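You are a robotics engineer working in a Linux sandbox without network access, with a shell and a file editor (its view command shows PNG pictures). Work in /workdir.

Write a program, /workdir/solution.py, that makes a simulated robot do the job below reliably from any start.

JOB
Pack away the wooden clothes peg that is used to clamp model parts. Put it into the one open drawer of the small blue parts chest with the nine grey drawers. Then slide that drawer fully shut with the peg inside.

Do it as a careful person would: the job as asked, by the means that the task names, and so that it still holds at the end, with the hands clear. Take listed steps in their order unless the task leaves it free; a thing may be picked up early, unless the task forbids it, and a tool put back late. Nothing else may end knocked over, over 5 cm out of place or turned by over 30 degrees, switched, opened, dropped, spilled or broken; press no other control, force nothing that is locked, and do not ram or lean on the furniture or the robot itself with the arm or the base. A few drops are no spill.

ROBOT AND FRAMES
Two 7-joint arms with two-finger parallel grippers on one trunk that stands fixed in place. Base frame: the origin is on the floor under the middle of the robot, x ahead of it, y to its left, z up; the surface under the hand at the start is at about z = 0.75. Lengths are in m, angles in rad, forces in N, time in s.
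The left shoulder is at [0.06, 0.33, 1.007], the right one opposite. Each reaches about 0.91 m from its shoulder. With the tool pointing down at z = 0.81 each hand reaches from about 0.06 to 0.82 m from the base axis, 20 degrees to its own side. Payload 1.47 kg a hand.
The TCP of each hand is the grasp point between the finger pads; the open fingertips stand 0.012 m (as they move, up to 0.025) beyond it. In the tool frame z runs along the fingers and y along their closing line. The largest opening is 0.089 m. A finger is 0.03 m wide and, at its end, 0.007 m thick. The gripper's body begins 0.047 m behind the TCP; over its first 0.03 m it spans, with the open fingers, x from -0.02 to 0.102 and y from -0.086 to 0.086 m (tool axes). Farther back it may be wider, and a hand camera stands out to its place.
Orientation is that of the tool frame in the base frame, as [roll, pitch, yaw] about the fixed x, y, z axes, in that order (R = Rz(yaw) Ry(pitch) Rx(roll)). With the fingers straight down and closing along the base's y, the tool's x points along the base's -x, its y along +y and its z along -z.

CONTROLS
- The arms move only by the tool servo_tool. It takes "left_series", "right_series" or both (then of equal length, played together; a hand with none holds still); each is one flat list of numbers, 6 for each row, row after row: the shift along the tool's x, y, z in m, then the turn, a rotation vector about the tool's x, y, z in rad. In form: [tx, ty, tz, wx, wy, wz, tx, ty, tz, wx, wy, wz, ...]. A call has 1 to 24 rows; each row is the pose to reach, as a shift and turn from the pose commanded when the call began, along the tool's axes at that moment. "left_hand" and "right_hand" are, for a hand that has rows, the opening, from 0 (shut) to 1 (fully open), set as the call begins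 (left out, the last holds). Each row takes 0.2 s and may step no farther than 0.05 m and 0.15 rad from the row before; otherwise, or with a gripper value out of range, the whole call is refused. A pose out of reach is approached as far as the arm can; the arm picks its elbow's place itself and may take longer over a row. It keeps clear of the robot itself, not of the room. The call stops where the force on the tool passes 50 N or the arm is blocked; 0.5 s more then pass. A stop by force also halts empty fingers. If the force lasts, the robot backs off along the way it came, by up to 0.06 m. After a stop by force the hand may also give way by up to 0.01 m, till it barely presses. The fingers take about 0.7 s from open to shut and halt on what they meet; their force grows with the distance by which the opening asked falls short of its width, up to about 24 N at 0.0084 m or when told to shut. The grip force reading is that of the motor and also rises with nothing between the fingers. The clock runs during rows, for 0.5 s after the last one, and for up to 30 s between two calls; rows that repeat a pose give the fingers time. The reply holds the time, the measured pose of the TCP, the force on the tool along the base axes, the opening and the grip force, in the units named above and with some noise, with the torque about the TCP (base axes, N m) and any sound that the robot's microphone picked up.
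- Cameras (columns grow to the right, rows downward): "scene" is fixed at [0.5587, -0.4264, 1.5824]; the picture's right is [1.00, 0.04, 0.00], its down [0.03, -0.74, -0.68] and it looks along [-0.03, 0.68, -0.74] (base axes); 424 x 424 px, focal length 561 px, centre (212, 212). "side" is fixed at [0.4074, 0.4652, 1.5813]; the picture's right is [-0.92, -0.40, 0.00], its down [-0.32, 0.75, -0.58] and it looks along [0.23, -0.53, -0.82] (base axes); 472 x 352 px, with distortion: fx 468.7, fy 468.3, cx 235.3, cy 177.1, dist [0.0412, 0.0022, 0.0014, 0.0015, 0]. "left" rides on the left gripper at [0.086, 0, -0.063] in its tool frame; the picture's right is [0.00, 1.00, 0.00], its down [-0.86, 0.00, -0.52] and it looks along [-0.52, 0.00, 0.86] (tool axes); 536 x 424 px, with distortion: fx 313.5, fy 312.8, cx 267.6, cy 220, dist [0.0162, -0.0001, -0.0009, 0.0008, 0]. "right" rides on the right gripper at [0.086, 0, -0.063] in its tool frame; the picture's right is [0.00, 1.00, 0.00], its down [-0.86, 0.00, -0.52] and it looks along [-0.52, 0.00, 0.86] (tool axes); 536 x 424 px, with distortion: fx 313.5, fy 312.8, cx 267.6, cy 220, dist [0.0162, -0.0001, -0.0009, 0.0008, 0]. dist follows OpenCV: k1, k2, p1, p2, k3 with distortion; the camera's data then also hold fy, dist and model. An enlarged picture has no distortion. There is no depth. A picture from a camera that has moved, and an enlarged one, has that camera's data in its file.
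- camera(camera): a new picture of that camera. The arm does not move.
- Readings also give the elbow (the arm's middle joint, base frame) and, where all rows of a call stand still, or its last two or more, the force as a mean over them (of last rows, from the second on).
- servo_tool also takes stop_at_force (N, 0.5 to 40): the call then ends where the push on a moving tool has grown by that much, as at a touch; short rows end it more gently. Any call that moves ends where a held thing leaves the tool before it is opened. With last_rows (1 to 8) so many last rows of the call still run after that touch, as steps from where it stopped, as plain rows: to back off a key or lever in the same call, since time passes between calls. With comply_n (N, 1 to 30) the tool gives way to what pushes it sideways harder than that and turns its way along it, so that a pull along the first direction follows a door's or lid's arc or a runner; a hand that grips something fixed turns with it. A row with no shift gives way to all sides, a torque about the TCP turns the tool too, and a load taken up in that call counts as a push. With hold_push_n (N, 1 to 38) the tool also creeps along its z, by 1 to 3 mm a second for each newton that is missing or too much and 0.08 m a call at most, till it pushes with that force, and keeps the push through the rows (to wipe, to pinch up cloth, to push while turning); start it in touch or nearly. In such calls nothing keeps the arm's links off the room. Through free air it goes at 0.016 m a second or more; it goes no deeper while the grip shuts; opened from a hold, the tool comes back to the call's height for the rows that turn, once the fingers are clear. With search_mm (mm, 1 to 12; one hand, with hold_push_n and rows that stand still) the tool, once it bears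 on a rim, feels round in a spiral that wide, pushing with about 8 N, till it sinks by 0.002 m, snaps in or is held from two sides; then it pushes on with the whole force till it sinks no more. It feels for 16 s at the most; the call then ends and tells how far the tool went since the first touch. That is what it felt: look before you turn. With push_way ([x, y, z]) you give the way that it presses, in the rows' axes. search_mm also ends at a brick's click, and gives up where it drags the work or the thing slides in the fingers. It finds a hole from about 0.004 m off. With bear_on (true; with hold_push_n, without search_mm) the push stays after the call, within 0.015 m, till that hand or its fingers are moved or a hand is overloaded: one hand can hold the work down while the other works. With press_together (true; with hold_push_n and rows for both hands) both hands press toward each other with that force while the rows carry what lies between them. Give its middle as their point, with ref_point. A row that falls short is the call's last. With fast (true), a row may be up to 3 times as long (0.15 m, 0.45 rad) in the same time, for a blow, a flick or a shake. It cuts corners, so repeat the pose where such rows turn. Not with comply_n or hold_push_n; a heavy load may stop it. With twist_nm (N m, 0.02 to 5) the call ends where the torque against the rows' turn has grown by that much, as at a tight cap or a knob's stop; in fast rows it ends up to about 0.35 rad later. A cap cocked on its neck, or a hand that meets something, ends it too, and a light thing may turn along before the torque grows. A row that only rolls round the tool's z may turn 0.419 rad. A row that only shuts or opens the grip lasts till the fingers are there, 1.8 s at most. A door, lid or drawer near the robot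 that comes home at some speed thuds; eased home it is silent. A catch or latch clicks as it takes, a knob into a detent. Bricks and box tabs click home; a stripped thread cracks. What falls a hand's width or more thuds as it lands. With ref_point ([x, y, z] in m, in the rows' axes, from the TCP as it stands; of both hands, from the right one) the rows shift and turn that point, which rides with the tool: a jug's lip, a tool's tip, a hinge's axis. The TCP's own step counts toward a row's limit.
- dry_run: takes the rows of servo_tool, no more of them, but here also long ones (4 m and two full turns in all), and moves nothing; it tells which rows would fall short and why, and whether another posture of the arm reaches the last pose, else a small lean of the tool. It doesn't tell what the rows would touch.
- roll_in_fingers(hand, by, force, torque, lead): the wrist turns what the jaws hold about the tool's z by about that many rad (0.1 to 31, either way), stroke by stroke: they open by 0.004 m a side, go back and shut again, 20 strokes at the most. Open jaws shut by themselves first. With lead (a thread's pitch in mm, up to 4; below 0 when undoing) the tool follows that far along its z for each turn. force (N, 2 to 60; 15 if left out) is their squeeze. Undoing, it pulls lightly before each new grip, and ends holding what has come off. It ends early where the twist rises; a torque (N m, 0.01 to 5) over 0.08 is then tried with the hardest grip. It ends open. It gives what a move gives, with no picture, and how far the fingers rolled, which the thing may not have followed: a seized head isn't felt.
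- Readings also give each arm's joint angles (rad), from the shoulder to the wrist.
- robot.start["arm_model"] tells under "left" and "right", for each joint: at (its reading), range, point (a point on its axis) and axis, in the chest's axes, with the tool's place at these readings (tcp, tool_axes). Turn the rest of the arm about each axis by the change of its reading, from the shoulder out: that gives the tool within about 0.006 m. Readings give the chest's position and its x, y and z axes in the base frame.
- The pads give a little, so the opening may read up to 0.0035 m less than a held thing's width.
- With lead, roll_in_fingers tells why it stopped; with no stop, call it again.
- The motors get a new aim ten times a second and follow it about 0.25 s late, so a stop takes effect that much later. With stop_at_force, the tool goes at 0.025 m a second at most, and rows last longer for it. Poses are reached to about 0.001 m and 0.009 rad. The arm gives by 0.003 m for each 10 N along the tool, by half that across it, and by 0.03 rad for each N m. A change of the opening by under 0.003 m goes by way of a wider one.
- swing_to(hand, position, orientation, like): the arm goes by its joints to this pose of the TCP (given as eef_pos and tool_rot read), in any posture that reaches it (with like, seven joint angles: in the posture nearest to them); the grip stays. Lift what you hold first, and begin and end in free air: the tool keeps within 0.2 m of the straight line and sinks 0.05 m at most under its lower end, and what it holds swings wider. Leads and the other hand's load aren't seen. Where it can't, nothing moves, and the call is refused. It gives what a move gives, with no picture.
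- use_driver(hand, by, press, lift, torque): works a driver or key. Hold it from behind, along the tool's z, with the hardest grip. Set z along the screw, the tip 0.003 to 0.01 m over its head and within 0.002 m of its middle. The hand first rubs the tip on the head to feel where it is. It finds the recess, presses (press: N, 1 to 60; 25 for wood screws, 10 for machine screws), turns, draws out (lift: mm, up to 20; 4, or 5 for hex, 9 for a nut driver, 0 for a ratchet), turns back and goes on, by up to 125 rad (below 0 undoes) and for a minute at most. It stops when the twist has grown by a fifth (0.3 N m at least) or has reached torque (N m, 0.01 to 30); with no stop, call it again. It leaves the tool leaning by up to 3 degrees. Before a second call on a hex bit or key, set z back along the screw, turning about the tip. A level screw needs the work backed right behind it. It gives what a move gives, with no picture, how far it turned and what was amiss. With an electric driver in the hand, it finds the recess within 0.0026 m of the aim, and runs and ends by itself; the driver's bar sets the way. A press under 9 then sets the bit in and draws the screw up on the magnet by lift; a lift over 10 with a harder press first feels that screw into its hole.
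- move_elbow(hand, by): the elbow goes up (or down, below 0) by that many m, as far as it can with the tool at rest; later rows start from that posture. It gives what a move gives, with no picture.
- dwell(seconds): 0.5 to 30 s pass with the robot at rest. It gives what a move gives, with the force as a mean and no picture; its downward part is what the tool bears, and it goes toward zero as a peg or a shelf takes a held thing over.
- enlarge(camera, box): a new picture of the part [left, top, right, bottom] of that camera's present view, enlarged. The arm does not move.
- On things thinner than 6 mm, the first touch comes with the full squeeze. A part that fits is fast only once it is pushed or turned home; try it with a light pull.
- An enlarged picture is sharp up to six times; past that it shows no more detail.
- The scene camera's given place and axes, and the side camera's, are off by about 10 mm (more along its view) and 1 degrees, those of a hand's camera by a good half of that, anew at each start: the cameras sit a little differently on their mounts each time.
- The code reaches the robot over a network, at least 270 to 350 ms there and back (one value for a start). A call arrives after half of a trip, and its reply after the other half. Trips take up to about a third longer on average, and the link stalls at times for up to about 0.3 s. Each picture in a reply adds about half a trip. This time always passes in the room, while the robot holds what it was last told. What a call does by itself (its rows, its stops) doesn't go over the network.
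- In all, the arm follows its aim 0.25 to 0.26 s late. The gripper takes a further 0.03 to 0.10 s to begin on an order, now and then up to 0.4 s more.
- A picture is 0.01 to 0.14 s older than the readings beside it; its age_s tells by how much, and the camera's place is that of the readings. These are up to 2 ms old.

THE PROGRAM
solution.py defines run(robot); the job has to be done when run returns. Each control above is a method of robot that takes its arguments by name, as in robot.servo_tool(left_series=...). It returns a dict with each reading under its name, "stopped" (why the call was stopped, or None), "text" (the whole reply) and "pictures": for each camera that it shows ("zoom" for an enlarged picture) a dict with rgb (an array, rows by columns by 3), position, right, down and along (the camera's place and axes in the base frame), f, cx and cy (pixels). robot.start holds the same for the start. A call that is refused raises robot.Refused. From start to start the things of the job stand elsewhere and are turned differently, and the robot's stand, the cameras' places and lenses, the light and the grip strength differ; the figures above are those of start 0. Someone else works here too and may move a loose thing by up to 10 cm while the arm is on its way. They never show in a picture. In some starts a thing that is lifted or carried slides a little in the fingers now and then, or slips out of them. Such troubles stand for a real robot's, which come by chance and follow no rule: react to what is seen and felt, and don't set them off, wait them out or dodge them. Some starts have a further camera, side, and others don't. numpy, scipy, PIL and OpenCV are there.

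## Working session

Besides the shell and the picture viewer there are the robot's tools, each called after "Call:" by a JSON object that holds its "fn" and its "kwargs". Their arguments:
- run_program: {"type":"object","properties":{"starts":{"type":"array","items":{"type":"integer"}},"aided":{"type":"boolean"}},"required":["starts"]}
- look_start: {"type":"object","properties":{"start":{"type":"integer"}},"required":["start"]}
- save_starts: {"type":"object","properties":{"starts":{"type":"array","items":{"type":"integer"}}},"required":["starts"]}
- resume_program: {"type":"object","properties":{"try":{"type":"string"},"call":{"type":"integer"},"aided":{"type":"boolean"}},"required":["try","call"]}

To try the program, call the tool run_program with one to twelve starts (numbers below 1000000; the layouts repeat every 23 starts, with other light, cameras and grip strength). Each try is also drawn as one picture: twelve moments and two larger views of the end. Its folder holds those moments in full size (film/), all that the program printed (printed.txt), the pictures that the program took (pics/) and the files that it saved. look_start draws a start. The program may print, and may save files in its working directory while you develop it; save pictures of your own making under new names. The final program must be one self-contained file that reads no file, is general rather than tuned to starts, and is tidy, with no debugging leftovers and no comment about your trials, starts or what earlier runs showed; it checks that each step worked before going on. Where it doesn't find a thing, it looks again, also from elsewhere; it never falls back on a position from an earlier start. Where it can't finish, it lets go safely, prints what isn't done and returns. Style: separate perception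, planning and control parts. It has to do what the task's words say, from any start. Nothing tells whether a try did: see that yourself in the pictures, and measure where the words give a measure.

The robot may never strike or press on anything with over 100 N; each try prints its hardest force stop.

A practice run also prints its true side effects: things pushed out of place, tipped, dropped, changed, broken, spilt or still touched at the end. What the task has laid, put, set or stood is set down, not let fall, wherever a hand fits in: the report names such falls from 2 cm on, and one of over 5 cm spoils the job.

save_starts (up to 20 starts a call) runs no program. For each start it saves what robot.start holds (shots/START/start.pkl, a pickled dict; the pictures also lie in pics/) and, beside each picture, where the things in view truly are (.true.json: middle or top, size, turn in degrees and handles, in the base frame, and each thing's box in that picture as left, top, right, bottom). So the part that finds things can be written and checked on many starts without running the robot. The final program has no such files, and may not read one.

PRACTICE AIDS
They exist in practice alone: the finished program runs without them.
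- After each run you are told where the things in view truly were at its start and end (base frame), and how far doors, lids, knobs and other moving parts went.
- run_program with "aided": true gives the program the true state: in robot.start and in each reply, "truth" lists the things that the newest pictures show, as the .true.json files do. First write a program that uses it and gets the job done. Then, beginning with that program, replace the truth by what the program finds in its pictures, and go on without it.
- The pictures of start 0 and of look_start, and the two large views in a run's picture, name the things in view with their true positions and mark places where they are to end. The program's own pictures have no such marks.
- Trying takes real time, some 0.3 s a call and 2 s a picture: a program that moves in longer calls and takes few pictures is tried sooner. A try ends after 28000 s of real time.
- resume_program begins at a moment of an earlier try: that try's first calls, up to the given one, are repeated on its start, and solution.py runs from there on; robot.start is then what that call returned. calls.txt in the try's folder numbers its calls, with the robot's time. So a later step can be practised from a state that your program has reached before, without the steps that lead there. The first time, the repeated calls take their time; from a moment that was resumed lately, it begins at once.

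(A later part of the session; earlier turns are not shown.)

View /workdir/runs/027_start46/film.png

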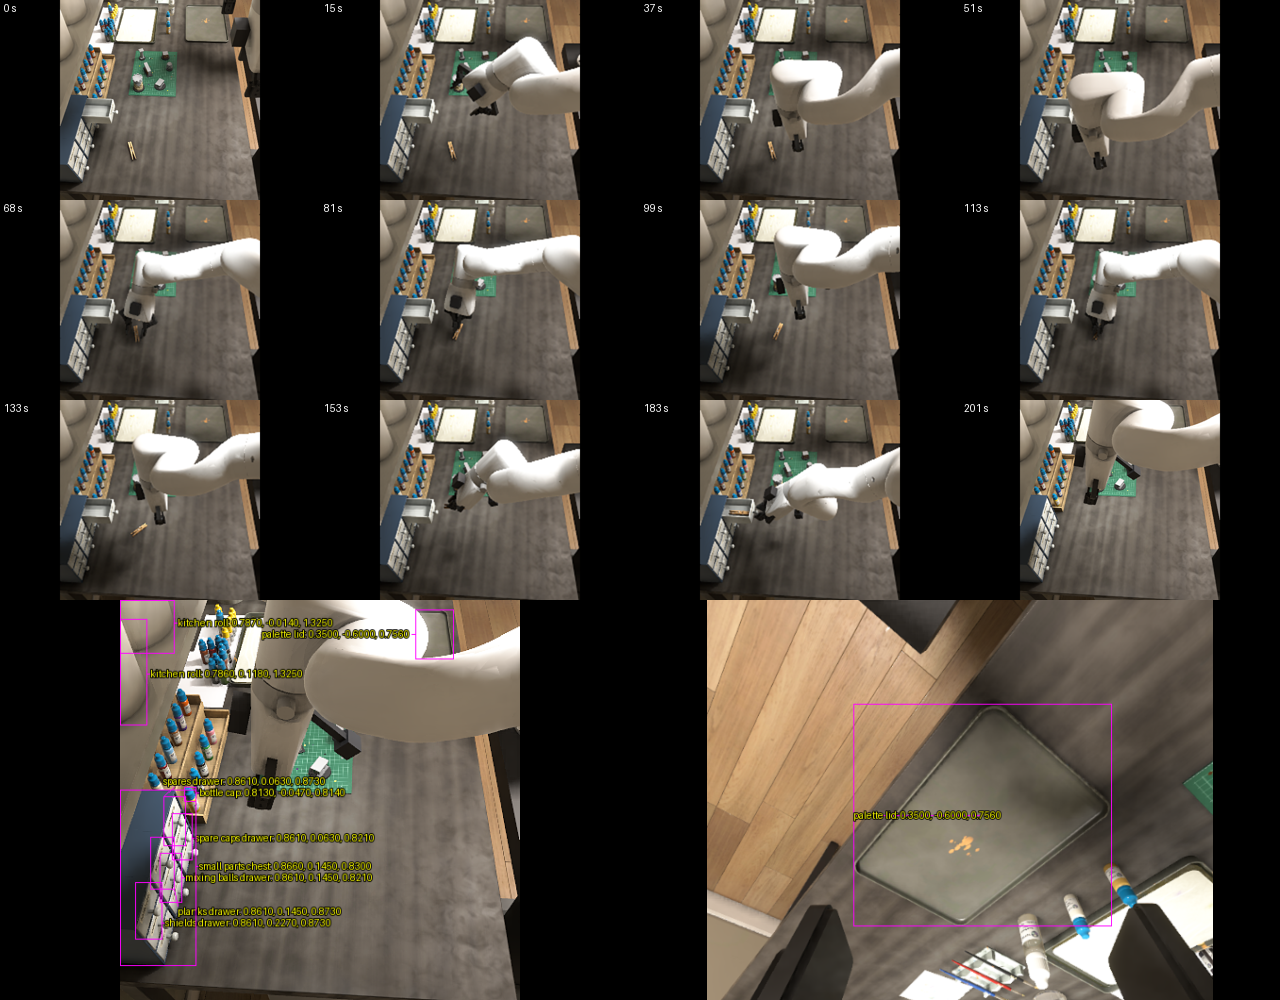

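View /workdir/runs/027_start55/film.png

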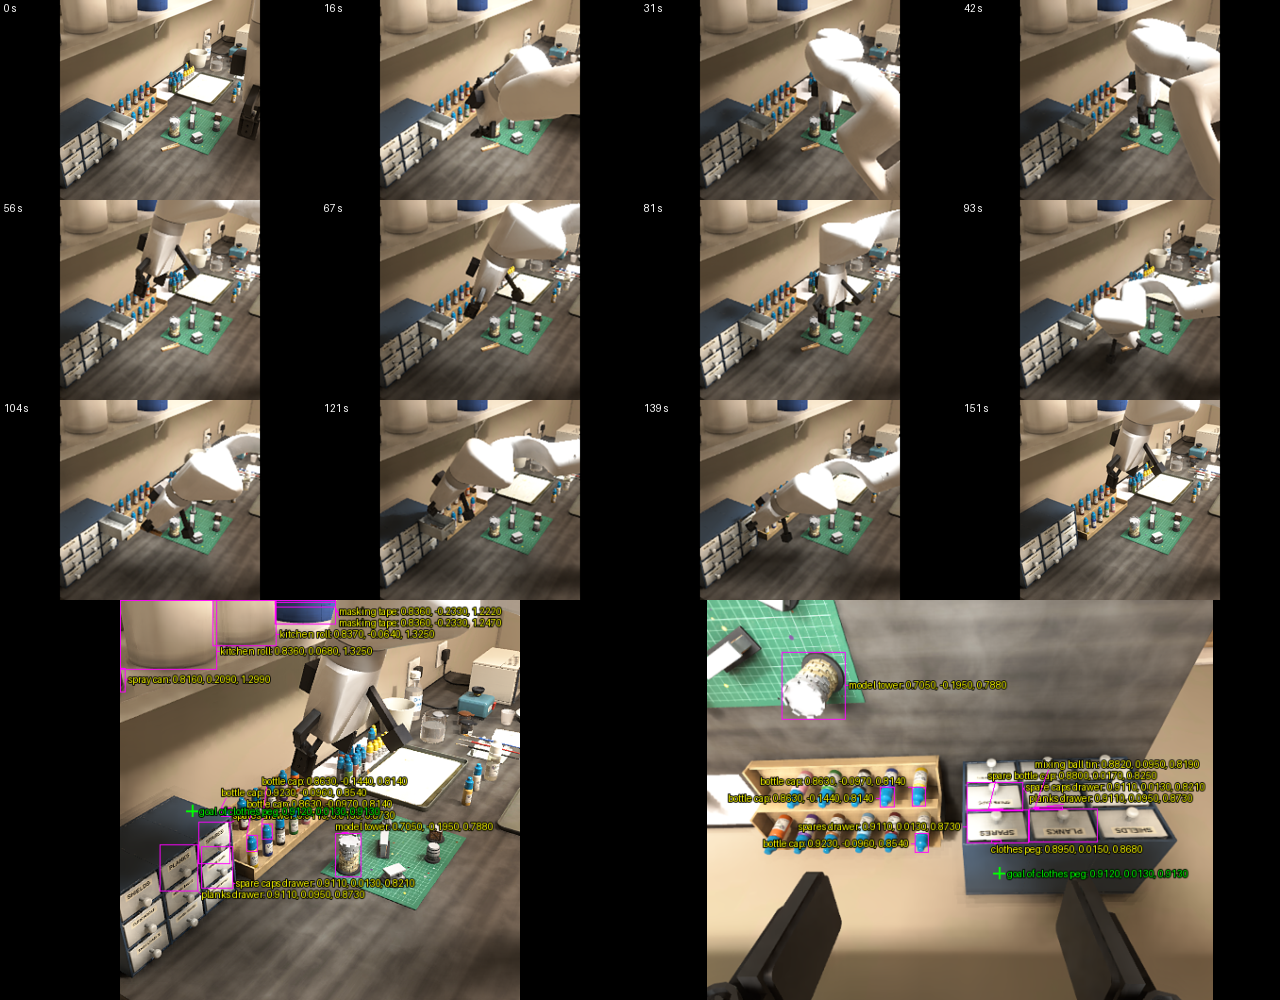

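Call:
{"fn": "run_program", "kwargs": {"starts": [58,59,60,61,62,63,64,65,66,67,68]}}

```text
start 58: the program ran to its end; ended at 106 s after 58 calls; force stops 0; side effects: none; picture: runs/028_start58/film.png
truly, at the start (base frame, m): clothes peg middle [0.393, 0.162, 0.755], turned -142.0 degrees; spares drawer middle [0.771, 0.063, 0.873], slid to 0.09 (shut 0.0, open 0.09); model barrel middle [0.528, -0.262, 0.77], turned -90.0 degrees; model altar middle [0.565, -0.16, 0.766], turned -118.0 degrees; masking tape middle [0.786, -0.183, 1.222], turned -94.0 degrees; spray can middle [0.766, 0.259, 1.299], turned -102.0 degrees; model tower middle [0.655, -0.145, 0.788], turned -90.0 degrees
truly, at the end (base frame, m): clothes peg middle [0.846, 0.061, 0.868], turned 180.0 degrees; spares drawer middle [0.861, 0.063, 0.873], slid to -0.0 (shut 0.0, open 0.09); kitchen roll middle [0.786, 0.118, 1.325], turned -80.0 degrees; spray can middle [0.766, 0.259, 1.299], turned -102.0 degrees; planks drawer middle [0.861, 0.145, 0.873], slid to 0.0 (shut 0.0, open 0.09); palette lid middle [0.35, -0.6, 0.756], turned -90.0 degrees; kitchen roll middle [0.787, -0.014, 1.325], turned -77.0 degrees; spare bottle cap middle [0.83, 0.067, 0.825], turned -108.0 degrees; mixing ball tin middle [0.832, 0.145, 0.819], turned -90.0 degrees; shields drawer middle [0.861, 0.227, 0.873], slid to 0.0 (shut 0.0, open 0.09); spare caps drawer middle [0.861, 0.063, 0.821], slid to 0.0 (shut 0.0, open 0.09); mixing balls drawer middle [0.861, 0.145, 0.821], slid to 0.0 (shut 0.0, open 0.09); cork rock middle [0.83, 0.224, 0.819], turned -102.0 degrees; bottle cap middle [0.813, -0.047, 0.814], turned -74.0 degrees; small parts chest middle [0.866, 0.145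, 0.83], turned -90.0 degrees; masking tape middle [0.786, -0.183, 1.222], turned -94.0 degrees
truly, parts that move: spares drawer slides from 0 (shut) to 90 (open) mm: 90 at the start, -0 to 90 on the way, -0 at the end; planks drawer slides from 0 (shut) to 90 (open) mm: 0 at the start, 0 to 0 on the way, 0 at the end; shields drawer slides from 0 (shut) to 90 (open) mm: 0 at the start, 0 to 0 on the way, 0 at the end; mixing balls drawer slides from 0 (shut) to 90 (open) mm: 0 at the start, 0 to 0 on the way, 0 at the end; spare caps drawer slides from 0 (shut) to 90 (open) mm: 0 at the start, 0 to 0 on the way, 0 at the end; cork rocks drawer slides from 0 (shut) to 90 (open) mm: 0 at the start, 0 to 0 on the way, 0 at the end; large bases drawer slides from 0 (shut) to 90 (open) mm: 0 at the start, 0 to 0 on the way, 0 at the end; square bases drawer slides from 0 (shut) to 90 (open) mm: 0 at the start, 0 to 0 on the way, 0 at the end
Done: the peg lies in the drawer and the drawer is shut.

start 59: the program ran to its end; ended at 145 s after 78 calls; force stops 0; side effects: none; picture: runs/028_start59/film.png
truly, at the start (base frame, m): clothes peg middle [0.447, -0.022, 0.755], turned -65.0 degrees; spares drawer middle [0.771, 0.013, 0.873], slid to 0.09 (shut 0.0, open 0.09); masking tape middle [0.786, -0.233, 1.222], turned -94.0 degrees; masking tape middle [0.786, -0.233, 1.247], turned -94.0 degrees; spray can middle [0.766, 0.209, 1.299], turned -102.0 degrees; kitchen roll middle [0.787, -0.064, 1.325], turned -77.0 degrees
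truly, at the end (base frame, m): clothes peg middle [0.878, 0.013, 0.868], turned 0.0 degrees; spares drawer middle [0.861, 0.013, 0.873], slid to -0.0 (shut 0.0, open 0.09); kitchen roll middle [0.787, -0.064, 1.325], turned -77.0 degrees; masking tape middle [0.786, -0.233, 1.222], turned -94.0 degrees; kitchen roll middle [0.786, 0.068, 1.325], turned -80.0 degrees; masking tape middle [0.786, -0.233, 1.247], turned -94.0 degrees; bottle cap middle [0.813, -0.097, 0.814], turned -74.0 degrees; model tower middle [0.655, -0.195, 0.788], turned -90.0 degrees; planks drawer middle [0.861, 0.095, 0.873], slid to 0.0 (shut 0.0, open 0.09); bottle cap middle [0.873, -0.096, 0.854], turned -82.0 degrees; spray can middle [0.766, 0.209, 1.299], turned -102.0 degrees; bottle cap middle [0.813, -0.144, 0.814], turned -71.0 degrees; spare caps drawer middle [0.861, 0.013, 0.821], slid to 0.0 (shut 0.0, open 0.09); mixing ball tin middle [0.832, 0.095, 0.819], turned -90.0 degrees; bottle cap middle [0.873, -0.145, 0.854], turned -68.0 degrees; sun yellow paint bottle middle [0.813, -0.097, 0.79], turned -74.0 degrees
truly, parts that move: spares drawer slides from 0 (shut) to 90 (open) mm: 90 at the start, -0 to 90 on the way, -0 at the end; planks drawer slides from 0 (shut) to 90 (open) mm: 0 at the start, 0 to 0 on the way, 0 at the end; shields drawer slides from 0 (shut) to 90 (open) mm: 0 at the start, 0 to 0 on the way, 0 at the end; spare caps drawer slides from 0 (shut) to 90 (open) mm: 0 at the start, 0 to 0 on the way, 0 at the end; mixing balls drawer slides from 0 (shut) to 90 (open) mm: 0 at the start, 0 to 0 on the way, 0 at the end; cork rocks drawer slides from 0 (shut) to 90 (open) mm: 0 at the start, 0 to 0 on the way, 0 at the end; large bases drawer slides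 from 0 (shut) to 90 (open) mm: 0 at the start, 0 to 0 on the way, 0 at the end; small bases drawer slides from 0 (shut) to 90 (open) mm: 0 at the start, 0 to 0 on the way, 0 at the end
Trying again: a move of the right arm stopped: stopped in row 14 (right hand): the held thing left the tool; the commanded pose is now the measured one.
Done: the peg lies in the drawer and the drawer is shut.

start 60: the program ran to its end; ended at 106 s after 56 calls; force stops 0; side effects: none; picture: runs/028_start60/film.png
truly, at the start (base frame, m): clothes peg middle [0.394, -0.072, 0.755], turned 38.0 degrees; spares drawer middle [0.771, 0.063, 0.873], slid to 0.09 (shut 0.0, open 0.09); masking tape middle [0.786, -0.183, 1.222], turned -94.0 degrees; masking tape middle [0.786, -0.183, 1.247], turned -94.0 degrees; masking tape middle [0.786, -0.183, 1.272], turned -95.0 degrees; kitchen roll middle [0.787, -0.014, 1.325], turned -77.0 degrees
truly, at the end (base frame, m): clothes peg middle [0.882, 0.064, 0.868], turned 0.0 degrees; spares drawer middle [0.861, 0.063, 0.873], slid to -0.0 (shut 0.0, open 0.09); kitchen roll middle [0.786, 0.118, 1.325], turned -80.0 degrees; spray can middle [0.766, 0.259, 1.299], turned -102.0 degrees; planks drawer middle [0.861, 0.145, 0.873], slid to 0.0 (shut 0.0, open 0.09); palette lid middle [0.35, -0.6, 0.756], turned -90.0 degrees; kitchen roll middle [0.787, -0.014, 1.325], turned -77.0 degrees; spare bottle cap middle [0.83, 0.067, 0.825], turned -108.0 degrees; mixing ball tin middle [0.832, 0.145, 0.819], turned -90.0 degrees; shields drawer middle [0.861, 0.227, 0.873], slid to 0.0 (shut 0.0, open 0.09); spare caps drawer middle [0.861, 0.063, 0.821], slid to 0.0 (shut 0.0, open 0.09); mixing balls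 drawer middle [0.861, 0.145, 0.821], slid to 0.0 (shut 0.0, open 0.09); cork rock middle [0.83, 0.224, 0.819], turned -102.0 degrees; bottle cap middle [0.813, -0.046, 0.814], turned -74.0 degrees; small parts chest middle [0.866, 0.145, 0.83], turned -90.0 degrees; masking tape middle [0.786, -0.183, 1.222], turned -94.0 degrees
truly, parts that move: spares drawer slides from 0 (shut) to 90 (open) mm: 90 at the start, -0 to 90 on the way, -0 at the end; planks drawer slides from 0 (shut) to 90 (open) mm: 0 at the start, 0 to 0 on the way, 0 at the end; shields drawer slides from 0 (shut) to 90 (open) mm: 0 at the start, 0 to 0 on the way, 0 at the end; mixing balls drawer slides from 0 (shut) to 90 (open) mm: 0 at the start, 0 to 0 on the way, 0 at the end; spare caps drawer slides from 0 (shut) to 90 (open) mm: 0 at the start, 0 to 0 on the way, 0 at the end; cork rocks drawer slides from 0 (shut) to 90 (open) mm: 0 at the start, 0 to 0 on the way, 0 at the end; large bases drawer slides from 0 (shut) to 90 (open) mm: 0 at the start, 0 to 0 on the way, 0 at the end; square bases drawer slides from 0 (shut) to 90 (open) mm: 0 at the start, 0 to 0 on the way, 0 at the end
Done: the peg lies in the drawer and the drawer is shut.

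start 61: the program ran to its end; ended at 169 s after 94 calls; force stops 0; side effects: none; picture: runs/028_start61/film.png
truly, at the start (base frame, m): clothes peg middle [0.345, -0.066, 0.755], turned 98.0 degrees; spares drawer middle [0.771, 0.013, 0.873], slid to 0.09 (shut 0.0, open 0.09); spray can middle [0.766, 0.209, 1.299], turned -102.0 degrees; model altar middle [0.565, -0.21, 0.766], turned -118.0 degrees; model barrel middle [0.528, -0.312, 0.77], turned -90.0 degrees; masking tape middle [0.786, -0.233, 1.222], turned -94.0 degrees; masking tape middle [0.786, -0.233, 1.247], turned -94.0 degrees
truly, at the end (base frame, m): clothes peg middle [0.847, 0.012, 0.868], turned 180.0 degrees; spares drawer middle [0.861, 0.013, 0.873], slid to -0.0 (shut 0.0, open 0.09); masking tape middle [0.786, -0.233, 1.222], turned -94.0 degrees; kitchen roll middle [0.787, -0.064, 1.325], turned -77.0 degrees; kitchen roll middle [0.786, 0.068, 1.325], turned -80.0 degrees; masking tape middle [0.786, -0.233, 1.247], turned -94.0 degrees; masking tape middle [0.786, -0.233, 1.272], turned -95.0 degrees; spare bottle cap middle [0.83, 0.017, 0.825], turned -108.0 degrees; bottle cap middle [0.813, -0.097, 0.814], turned -74.0 degrees; model tower middle [0.655, -0.195, 0.788], turned -90.0 degrees; planks drawer middle [0.861, 0.095, 0.873], slid to 0.0 (shut 0.0, open 0.09); bottle cap middle [0.873, -0.096, 0.854], turned -82.0 degrees; bottle cap middle [0.813, -0.144, 0.814], turned -71.0 degrees; spray can middle [0.766, 0.209, 1.299], turned -102.0 degrees; spare caps drawer middle [0.861, 0.013, 0.821], slid to 0.0 (shut 0.0, open 0.09); mixing ball tin middle [0.832, 0.095, 0.819], turned -90.0 degrees
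truly, parts that move: spares drawer slides from 0 (shut) to 90 (open) mm: 90 at the start, -0 to 90 on the way, -0 at the end; planks drawer slides from 0 (shut) to 90 (open) mm: 0 at the start, 0 to 0 on the way, 0 at the end; shields drawer slides from 0 (shut) to 90 (open) mm: 0 at the start, 0 to 0 on the way, 0 at the end; spare caps drawer slides from 0 (shut) to 90 (open) mm: 0 at the start, 0 to 0 on the way, 0 at the end; mixing balls drawer slides from 0 (shut) to 90 (open) mm: 0 at the start, 0 to 0 on the way, 0 at the end; cork rocks drawer slides from 0 (shut) to 90 (open) mm: 0 at the start, 0 to 0 on the way, 0 at the end; large bases drawer slides from 0 (shut) to 90 (open) mm: 0 at the start, 0 to 0 on the way, 0 at the end; small bases drawer slides from 0 (shut) to 90 (open) mm: 0 at the start, 0 to 0 on the way, 0 at the end
Trying again: a move of the right arm stopped: stopped in row 12 (right hand): the held thing left the tool; the commanded pose is now the measured one.
Trying again: a move of the right arm stopped: stopped in row 7 (right hand): the held thing left the tool; the commanded pose is now the measured one.
Done: the peg lies in the drawer and the drawer is shut.

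start 62: the program ran to its end; ended at 106 s after 58 calls; force stops 0; side effects: none; picture: runs/028_start62/film.png
truly, at the start (base frame, m): clothes peg middle [0.439, -0.094, 0.755], turned -55.0 degrees; spares drawer middle [0.771, 0.013, 0.873], slid to 0.09 (shut 0.0, open 0.09); masking tape middle [0.786, -0.233, 1.222], turned -94.0 degrees; spray can middle [0.766, 0.209, 1.299], turned -102.0 degrees; masking tape middle [0.786, -0.233, 1.247], turned -94.0 degrees; masking tape middle [0.786, -0.233, 1.272], turned -95.0 degrees
truly, at the end (base frame, m): clothes peg middle [0.847, 0.015, 0.868], turned 0.0 degrees; spares drawer middle [0.861, 0.013, 0.873], slid to -0.0 (shut 0.0, open 0.09); masking tape middle [0.786, -0.233, 1.222], turned -94.0 degrees; kitchen roll middle [0.787, -0.064, 1.325], turned -77.0 degrees; kitchen roll middle [0.786, 0.068, 1.325], turned -80.0 degrees; masking tape middle [0.786, -0.233, 1.247], turned -94.0 degrees; spare bottle cap middle [0.83, 0.017, 0.825], turned -108.0 degrees; masking tape middle [0.786, -0.233, 1.272], turned -95.0 degrees; bottle cap middle [0.813, -0.097, 0.814], turned -74.0 degrees; model tower middle [0.655, -0.195, 0.788], turned -90.0 degrees; planks drawer middle [0.861, 0.095, 0.873], slid to 0.0 (shut 0.0, open 0.09); bottle cap middle [0.873, -0.096, 0.854], turned -82.0 degrees; bottle cap middle [0.813, -0.144, 0.814], turned -71.0 degrees; spray can middle [0.766, 0.209, 1.299], turned -102.0 degrees; spare caps drawer middle [0.861, 0.013, 0.821], slid to 0.0 (shut 0.0, open 0.09); mixing ball tin middle [0.832, 0.095, 0.819], turned -90.0 degrees
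truly, parts that move: spares drawer slides from 0 (shut) to 90 (open) mm: 90 at the start, -0 to 90 on the way, -0 at the end; planks drawer slides from 0 (shut) to 90 (open) mm: 0 at the start, 0 to 0 on the way, 0 at the end; shields drawer slides from 0 (shut) to 90 (open) mm: 0 at the start, 0 to 0 on the way, 0 at the end; spare caps drawer slides from 0 (shut) to 90 (open) mm: 0 at the start, 0 to 0 on the way, 0 at the end; mixing balls drawer slides from 0 (shut) to 90 (open) mm: 0 at the start, 0 to 0 on the way, 0 at the end; cork rocks drawer slides from 0 (shut) to 90 (open) mm: 0 at the start, 0 to 0 on the way, 0 at the end; large bases drawer slides from 0 (shut) to 90 (open) mm: 0 at the start, 0 to 0 on the way, 0 at the end; small bases drawer slides from 0 (shut) to 90 (open) mm: 0 at the start, 0 to 0 on the way, 0 at the end
Done: the peg lies in the drawer and the drawer is shut.

start 63: the program ran to its end; ended at 109 s after 58 calls; force stops 0; side effects: none; picture: runs/028_start63/film.png
truly, at the start (base frame, m): clothes peg middle [0.734, 0.127, 0.755], turned 46.0 degrees; spares drawer middle [0.771, -0.037, 0.873], slid to 0.09 (shut 0.0, open 0.09); spray can middle [0.766, 0.159, 1.299], turned -102.0 degrees; masking tape middle [0.786, -0.283, 1.222], turned -94.0 degrees
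truly, at the end (base frame, m): clothes peg middle [0.846, -0.037, 0.868], turned 0.0 degrees; spares drawer middle [0.861, -0.037, 0.873], slid to -0.0 (shut 0.0, open 0.09); kitchen roll middle [0.786, 0.018, 1.325], turned -80.0 degrees; spray can middle [0.766, 0.159, 1.299], turned -102.0 degrees; planks drawer middle [0.861, 0.045, 0.873], slid to 0.0 (shut 0.0, open 0.09); kitchen roll middle [0.787, -0.114, 1.325], turned -77.0 degrees; spare bottle cap middle [0.83, -0.033, 0.825], turned -108.0 degrees; mixing ball tin middle [0.832, 0.045, 0.819], turned -90.0 degrees; shields drawer middle [0.861, 0.127, 0.873], slid to 0.0 (shut 0.0, open 0.09); cork rock middle [0.83, 0.124, 0.819], turned -102.0 degrees; spare caps drawer middle [0.861, -0.037, 0.821], slid to 0.0 (shut 0.0, open 0.09); mixing balls drawer middle [0.861, 0.045, 0.821], slid to 0.0 (shut 0.0, open 0.09); bottle cap middle [0.813, -0.147, 0.814], turned -74.0 degrees; small parts chest middle [0.866, 0.045, 0.83], turned -90.0 degrees; masking tape middle [0.786, -0.283, 1.222], turned -94.0 degrees; bottle cap middle [0.873, -0.146, 0.854], turned -82.0 degrees
truly, parts that move: spares drawer slides from 0 (shut) to 90 (open) mm: 90 at the start, -0 to 90 on the way, -0 at the end; planks drawer slides from 0 (shut) to 90 (open) mm: 0 at the start, 0 to 0 on the way, 0 at the end; shields drawer slides from 0 (shut) to 90 (open) mm: 0 at the start, 0 to 0 on the way, 0 at the end; mixing balls drawer slides from 0 (shut) to 90 (open) mm: 0 at the start, 0 to 0 on the way, 0 at the end; cork rocks drawer slides from 0 (shut) to 90 (open) mm: 0 at the start, 0 to 0 on the way, 0 at the end; spare caps drawer slides from 0 (shut) to 90 (open) mm: 0 at the start, 0 to 0 on the way, 0 at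 the end; large bases drawer slides from 0 (shut) to 90 (open) mm: 0 at the start, 0 to 0 on the way, 0 at the end; square bases drawer slides from 0 (shut) to 90 (open) mm: 0 at the start, 0 to 0 on the way, 0 at the end
Done: the peg lies in the drawer and the drawer is shut.

start 64: the program ran to its end; ended at 109 s after 58 calls; force stops 0; side effects: none; picture: runs/028_start64/film.png
truly, at the start (base frame, m): clothes peg middle [0.58, -0.067, 0.755], turned 63.0 degrees; spares drawer middle [0.771, 0.063, 0.873], slid to 0.09 (shut 0.0, open 0.09); masking tape middle [0.786, -0.183, 1.222], turned -94.0 degrees; masking tape middle [0.786, -0.183, 1.247], turned -94.0 degrees; masking tape middle [0.786, -0.183, 1.272], turned -95.0 degrees; kitchen roll middle [0.787, -0.014, 1.325], turned -77.0 degrees; spray can middle [0.766, 0.259, 1.299], turned -102.0 degrees
truly, at the end (base frame, m): clothes peg middle [0.846, 0.063, 0.868], turned 0.0 degrees; spares drawer middle [0.861, 0.063, 0.873], slid to -0.0 (shut 0.0, open 0.09); kitchen roll middle [0.786, 0.118, 1.325], turned -80.0 degrees; spray can middle [0.766, 0.259, 1.299], turned -102.0 degrees; planks drawer middle [0.861, 0.145, 0.873], slid to 0.0 (shut 0.0, open 0.09); palette lid middle [0.35, -0.6, 0.756], turned -90.0 degrees; kitchen roll middle [0.787, -0.014, 1.325], turned -77.0 degrees; spare bottle cap middle [0.83, 0.067, 0.825], turned -108.0 degrees; mixing ball tin middle [0.832, 0.145, 0.819], turned -90.0 degrees; shields drawer middle [0.861, 0.227, 0.873], slid to 0.0 (shut 0.0, open 0.09); cork rock middle [0.83, 0.224, 0.819], turned -102.0 degrees; spare caps drawer middle [0.861, 0.063, 0.821], slid to 0.0 (shut 0.0, open 0.09); mixing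 balls drawer middle [0.861, 0.145, 0.821], slid to 0.0 (shut 0.0, open 0.09); bottle cap middle [0.813, -0.046, 0.814], turned -74.0 degrees; small parts chest middle [0.866, 0.145, 0.83], turned -90.0 degrees; masking tape middle [0.786, -0.183, 1.222], turned -94.0 degrees
truly, parts that move: spares drawer slides from 0 (shut) to 90 (open) mm: 90 at the start, -0 to 90 on the way, -0 at the end; planks drawer slides from 0 (shut) to 90 (open) mm: 0 at the start, 0 to 0 on the way, 0 at the end; shields drawer slides from 0 (shut) to 90 (open) mm: 0 at the start, 0 to 0 on the way, 0 at the end; mixing balls drawer slides from 0 (shut) to 90 (open) mm: 0 at the start, 0 to 0 on the way, 0 at the end; spare caps drawer slides from 0 (shut) to 90 (open) mm: 0 at the start, 0 to 0 on the way, 0 at the end; cork rocks drawer slides from 0 (shut) to 90 (open) mm: 0 at the start, 0 to 0 on the way, 0 at the end; square bases drawer slides from 0 (shut) to 90 (open) mm: 0 at the start, 0 to 0 on the way, 0 at the end; large bases drawer slides from 0 (shut) to 90 (open) mm: 0 at the start, 0 to 0 on the way, 0 at the end
Done: the peg lies in the drawer and the drawer is shut.

start 65: the program ran to its end; ended at 106 s after 58 calls; force stops 0; side effects: none; picture: runs/028_start65/film.png
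truly, at the start (base frame, m): clothes peg middle [0.306, 0.07, 0.755], turned -139.0 degrees; spares drawer middle [0.771, 0.013, 0.873], slid to 0.09 (shut 0.0, open 0.09); masking tape middle [0.786, -0.233, 1.222], turned -94.0 degrees; masking tape middle [0.786, -0.233, 1.247], turned -94.0 degrees; model altar middle [0.565, -0.21, 0.766], turned -118.0 degrees; masking tape middle [0.786, -0.233, 1.272], turned -95.0 degrees; spray can middle [0.766, 0.209, 1.299], turned -102.0 degrees
truly, at the end (base frame, m): clothes peg middle [0.848, 0.011, 0.868], turned 180.0 degrees; spares drawer middle [0.861, 0.013, 0.873], slid to -0.0 (shut 0.0, open 0.09); kitchen roll middle [0.786, 0.068, 1.325], turned -80.0 degrees; spray can middle [0.766, 0.209, 1.299], turned -102.0 degrees; planks drawer middle [0.861, 0.095, 0.873], slid to 0.0 (shut 0.0, open 0.09); kitchen roll middle [0.787, -0.064, 1.325], turned -77.0 degrees; mixing ball tin middle [0.832, 0.095, 0.819], turned -90.0 degrees; shields drawer middle [0.861, 0.177, 0.873], slid to 0.0 (shut 0.0, open 0.09); palette lid middle [0.35, -0.65, 0.756], turned -90.0 degrees; spare caps drawer middle [0.861, 0.013, 0.821], slid to 0.0 (shut 0.0, open 0.09); cork rock middle [0.83, 0.174, 0.819], turned -102.0 degrees; mixing balls drawer middle [0.861, 0.095, 0.821], slid to 0.0 (shut 0.0, open 0.09); bottle cap middle [0.813, -0.096, 0.814], turned -74.0 degrees; small parts chest middle [0.866, 0.095, 0.83], turned -90.0 degrees; masking tape middle [0.786, -0.233, 1.222], turned -94.0 degrees; bottle cap middle [0.873, -0.096, 0.854], turned -82.0 degrees
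truly, parts that move: spares drawer slides from 0 (shut) to 90 (open) mm: 90 at the start, -0 to 90 on the way, -0 at the end; planks drawer slides from 0 (shut) to 90 (open) mm: 0 at the start, 0 to 0 on the way, 0 at the end; shields drawer slides from 0 (shut) to 90 (open) mm: 0 at the start, 0 to 0 on the way, 0 at the end; mixing balls drawer slides from 0 (shut) to 90 (open) mm: 0 at the start, 0 to 0 on the way, 0 at the end; cork rocks drawer slides from 0 (shut) to 90 (open) mm: 0 at the start, 0 to 0 on the way, 0 at the end; spare caps drawer slides from 0 (shut) to 90 (open) mm: 0 at the start, 0 to 0 on the way, 0 at the end; large bases drawer slides from 0 (shut) to 90 (open) mm: 0 at the start, 0 to 0 on the way, 0 at the end; small bases drawer slides from 0 (shut) to 90 (open) mm: 0 at the start, 0 to 0 on the way, 0 at the end
Done: the peg lies in the drawer and the drawer is shut.

start 66: the program ran to its end; ended at 111 s after 56 calls; force stops 0; side effects: none; picture: runs/028_start66/film.png
truly, at the start (base frame, m): clothes peg middle [0.429, 0.095, 0.755], turned 82.0 degrees; spares drawer middle [0.771, 0.013, 0.873], slid to 0.09 (shut 0.0, open 0.09); model altar middle [0.565, -0.21, 0.766], turned -118.0 degrees; masking tape middle [0.786, -0.233, 1.222], turned -94.0 degrees; model barrel middle [0.528, -0.312, 0.77], turned -90.0 degrees; masking tape middle [0.786, -0.233, 1.247], turned -94.0 degrees; spray can middle [0.766, 0.209, 1.299], turned -102.0 degrees; model tower middle [0.655, -0.195, 0.788], turned -90.0 degrees
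truly, at the end (base frame, m): clothes peg middle [0.848, 0.013, 0.868], turned 0.0 degrees; spares drawer middle [0.861, 0.013, 0.873], slid to -0.0 (shut 0.0, open 0.09); spray can middle [0.766, 0.209, 1.299], turned -102.0 degrees; kitchen roll middle [0.786, 0.068, 1.325], turned -80.0 degrees; planks drawer middle [0.861, 0.095, 0.873], slid to 0.0 (shut 0.0, open 0.09); kitchen roll middle [0.787, -0.064, 1.325], turned -77.0 degrees; mixing ball tin middle [0.832, 0.095, 0.819], turned -90.0 degrees; shields drawer middle [0.861, 0.177, 0.873], slid to 0.0 (shut 0.0, open 0.09); palette lid middle [0.35, -0.65, 0.756], turned -90.0 degrees; cork rock middle [0.83, 0.174, 0.819], turned -102.0 degrees; mixing balls drawer middle [0.861, 0.095, 0.821], slid to 0.0 (shut 0.0, open 0.09); spare caps drawer middle [0.861, 0.013, 0.821], slid to 0.0 (shut 0.0, open 0.09); small parts chest middle [0.866, 0.095, 0.83], turned -90.0 degrees; bottle cap middle [0.813, -0.096, 0.814], turned -74.0 degrees; masking tape middle [0.786, -0.233, 1.222], turned -94.0 degrees; bottle cap middle [0.873, -0.096, 0.854], turned -82.0 degrees
truly, parts that move: spares drawer slides from 0 (shut) to 90 (open) mm: 90 at the start, -0 to 90 on the way, -0 at the end; planks drawer slides from 0 (shut) to 90 (open) mm: 0 at the start, 0 to 0 on the way, 0 at the end; shields drawer slides from 0 (shut) to 90 (open) mm: 0 at the start, 0 to 0 on the way, 0 at the end; mixing balls drawer slides from 0 (shut) to 90 (open) mm: 0 at the start, 0 to 0 on the way, 0 at the end; cork rocks drawer slides from 0 (shut) to 90 (open) mm: 0 at the start, 0 to 0 on the way, 0 at the end; spare caps drawer slides from 0 (shut) to 90 (open) mm: 0 at the start, 0 to 0 on the way, 0 at the end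; large bases drawer slides from 0 (shut) to 90 (open) mm: 0 at the start, 0 to 0 on the way, 0 at the end; square bases drawer slides from 0 (shut) to 90 (open) mm: 0 at the start, 0 to 0 on the way, 0 at the end
Done: the peg lies in the drawer and the drawer is shut.

start 67: the program ran to its end; ended at 107 s after 56 calls; force stops 0; side effects: none; picture: runs/028_start67/film.png
truly, at the start (base frame, m): clothes peg middle [0.663, 0.037, 0.755], turned 124.0 degrees; spares drawer middle [0.771, -0.037, 0.873], slid to 0.09 (shut 0.0, open 0.09); spray can middle [0.766, 0.159, 1.299], turned -102.0 degrees; model altar middle [0.565, -0.26, 0.766], turned -118.0 degrees
truly, at the end (base frame, m): clothes peg middle [0.845, -0.036, 0.868], turned 180.0 degrees; spares drawer middle [0.861, -0.037, 0.873], slid to -0.0 (shut 0.0, open 0.09); masking tape middle [0.786, -0.283, 1.222], turned -94.0 degrees; kitchen roll middle [0.787, -0.114, 1.325], turned -77.0 degrees; kitchen roll middle [0.786, 0.018, 1.325], turned -80.0 degrees; masking tape middle [0.786, -0.283, 1.247], turned -94.0 degrees; masking tape middle [0.786, -0.283, 1.272], turned -95.0 degrees; spare bottle cap middle [0.83, -0.033, 0.825], turned -108.0 degrees; bottle cap middle [0.813, -0.147, 0.814], turned -74.0 degrees; model tower middle [0.655, -0.245, 0.788], turned -90.0 degrees; planks drawer middle [0.861, 0.045, 0.873], slid to 0.0 (shut 0.0, open 0.09); bottle cap middle [0.873, -0.146, 0.854], turned -82.0 degrees; bottle cap middle [0.813, -0.194, 0.814], turned -71.0 degrees; spray can middle [0.766, 0.159, 1.299], turned -102.0 degrees; spare caps drawer middle [0.861, -0.037, 0.821], slid to 0.0 (shut 0.0, open 0.09); mixing ball tin middle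 [0.832, 0.045, 0.819], turned -90.0 degrees
truly, parts that move: spares drawer slides from 0 (shut) to 90 (open) mm: 90 at the start, -0 to 90 on the way, -0 at the end; planks drawer slides from 0 (shut) to 90 (open) mm: 0 at the start, 0 to 0 on the way, 0 at the end; shields drawer slides from 0 (shut) to 90 (open) mm: 0 at the start, 0 to 0 on the way, 0 at the end; mixing balls drawer slides from 0 (shut) to 90 (open) mm: 0 at the start, 0 to 0 on the way, 0 at the end; spare caps drawer slides from 0 (shut) to 90 (open) mm: 0 at the start, 0 to 0 on the way, 0 at the end; cork rocks drawer slides from 0 (shut) to 90 (open) mm: 0 at the start, 0 to 0 on the way, 0 at the end; large bases drawer slides from 0 (shut) to 90 (open) mm: 0 at the start, 0 to 0 on the way, 0 at the end; small bases drawer slides from 0 (shut) to 90 (open) mm: 0 at the start, 0 to 0 on the way, 0 at the end
Done: the peg lies in the drawer and the drawer is shut.

start 68: the program ran to its end; ended at 102 s after 55 calls; force stops 0; side effects: none; picture: runs/028_start68/film.png
truly, at the start (base frame, m): clothes peg middle [0.359, 0.043, 0.755], turned -8.0 degrees; spares drawer middle [0.771, 0.013, 0.873], slid to 0.09 (shut 0.0, open 0.09); masking tape middle [0.786, -0.233, 1.222], turned -94.0 degrees; spray can middle [0.766, 0.209, 1.299], turned -102.0 degrees; masking tape middle [0.786, -0.233, 1.247], turned -94.0 degrees; masking tape middle [0.786, -0.233, 1.272], turned -95.0 degrees; model altar middle [0.565, -0.21, 0.766], turned -118.0 degrees
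truly, at the end (base frame, m): clothes peg middle [0.845, 0.014, 0.868], turned 0.0 degrees; spares drawer middle [0.861, 0.013, 0.873], slid to -0.0 (shut 0.0, open 0.09); spray can middle [0.766, 0.209, 1.299], turned -102.0 degrees; kitchen roll middle [0.786, 0.068, 1.325], turned -80.0 degrees; planks drawer middle [0.861, 0.095, 0.873], slid to 0.0 (shut 0.0, open 0.09); kitchen roll middle [0.787, -0.064, 1.325], turned -77.0 degrees; spare bottle cap middle [0.83, 0.017, 0.825], turned -108.0 degrees; mixing ball tin middle [0.832, 0.095, 0.819], turned -90.0 degrees; shields drawer middle [0.861, 0.177, 0.873], slid to 0.0 (shut 0.0, open 0.09); palette lid middle [0.35, -0.65, 0.756], turned -90.0 degrees; cork rock middle [0.83, 0.174, 0.819], turned -102.0 degrees; mixing balls drawer middle [0.861, 0.095, 0.821], slid to 0.0 (shut 0.0, open 0.09); spare caps drawer middle [0.861, 0.013, 0.821], slid to 0.0 (shut 0.0, open 0.09); small parts chest middle [0.866, 0.095, 0.83], turned -90.0 degrees; bottle cap middle [0.813, -0.097, 0.814], turned -74.0 degrees; masking tape middle [0.786, -0.233, 1.222], turned -94.0 degrees
truly, parts that move: spares drawer slides from 0 (shut) to 90 (open) mm: 90 at the start, -0 to 90 on the way, -0 at the end; planks drawer slides from 0 (shut) to 90 (open) mm: 0 at the start, 0 to 0 on the way, 0 at the end; shields drawer slides from 0 (shut) to 90 (open) mm: 0 at the start, 0 to 0 on the way, 0 at the end; mixing balls drawer slides from 0 (shut) to 90 (open) mm: 0 at the start, 0 to 0 on the way, 0 at the end; cork rocks drawer slides from 0 (shut) to 90 (open) mm: 0 at the start, 0 to 0 on the way, 0 at the end; spare caps drawer slides from 0 (shut) to 90 (open) mm: 0 at the start, 0 to 0 on the way, 0 at the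 end; square bases drawer slides from 0 (shut) to 90 (open) mm: 0 at the start, 0 to 0 on the way, 0 at the end; large bases drawer slides from 0 (shut) to 90 (open) mm: 0 at the start, 0 to 0 on the way, 0 at the end
Done: the peg lies in the drawer and the drawer is shut.
```

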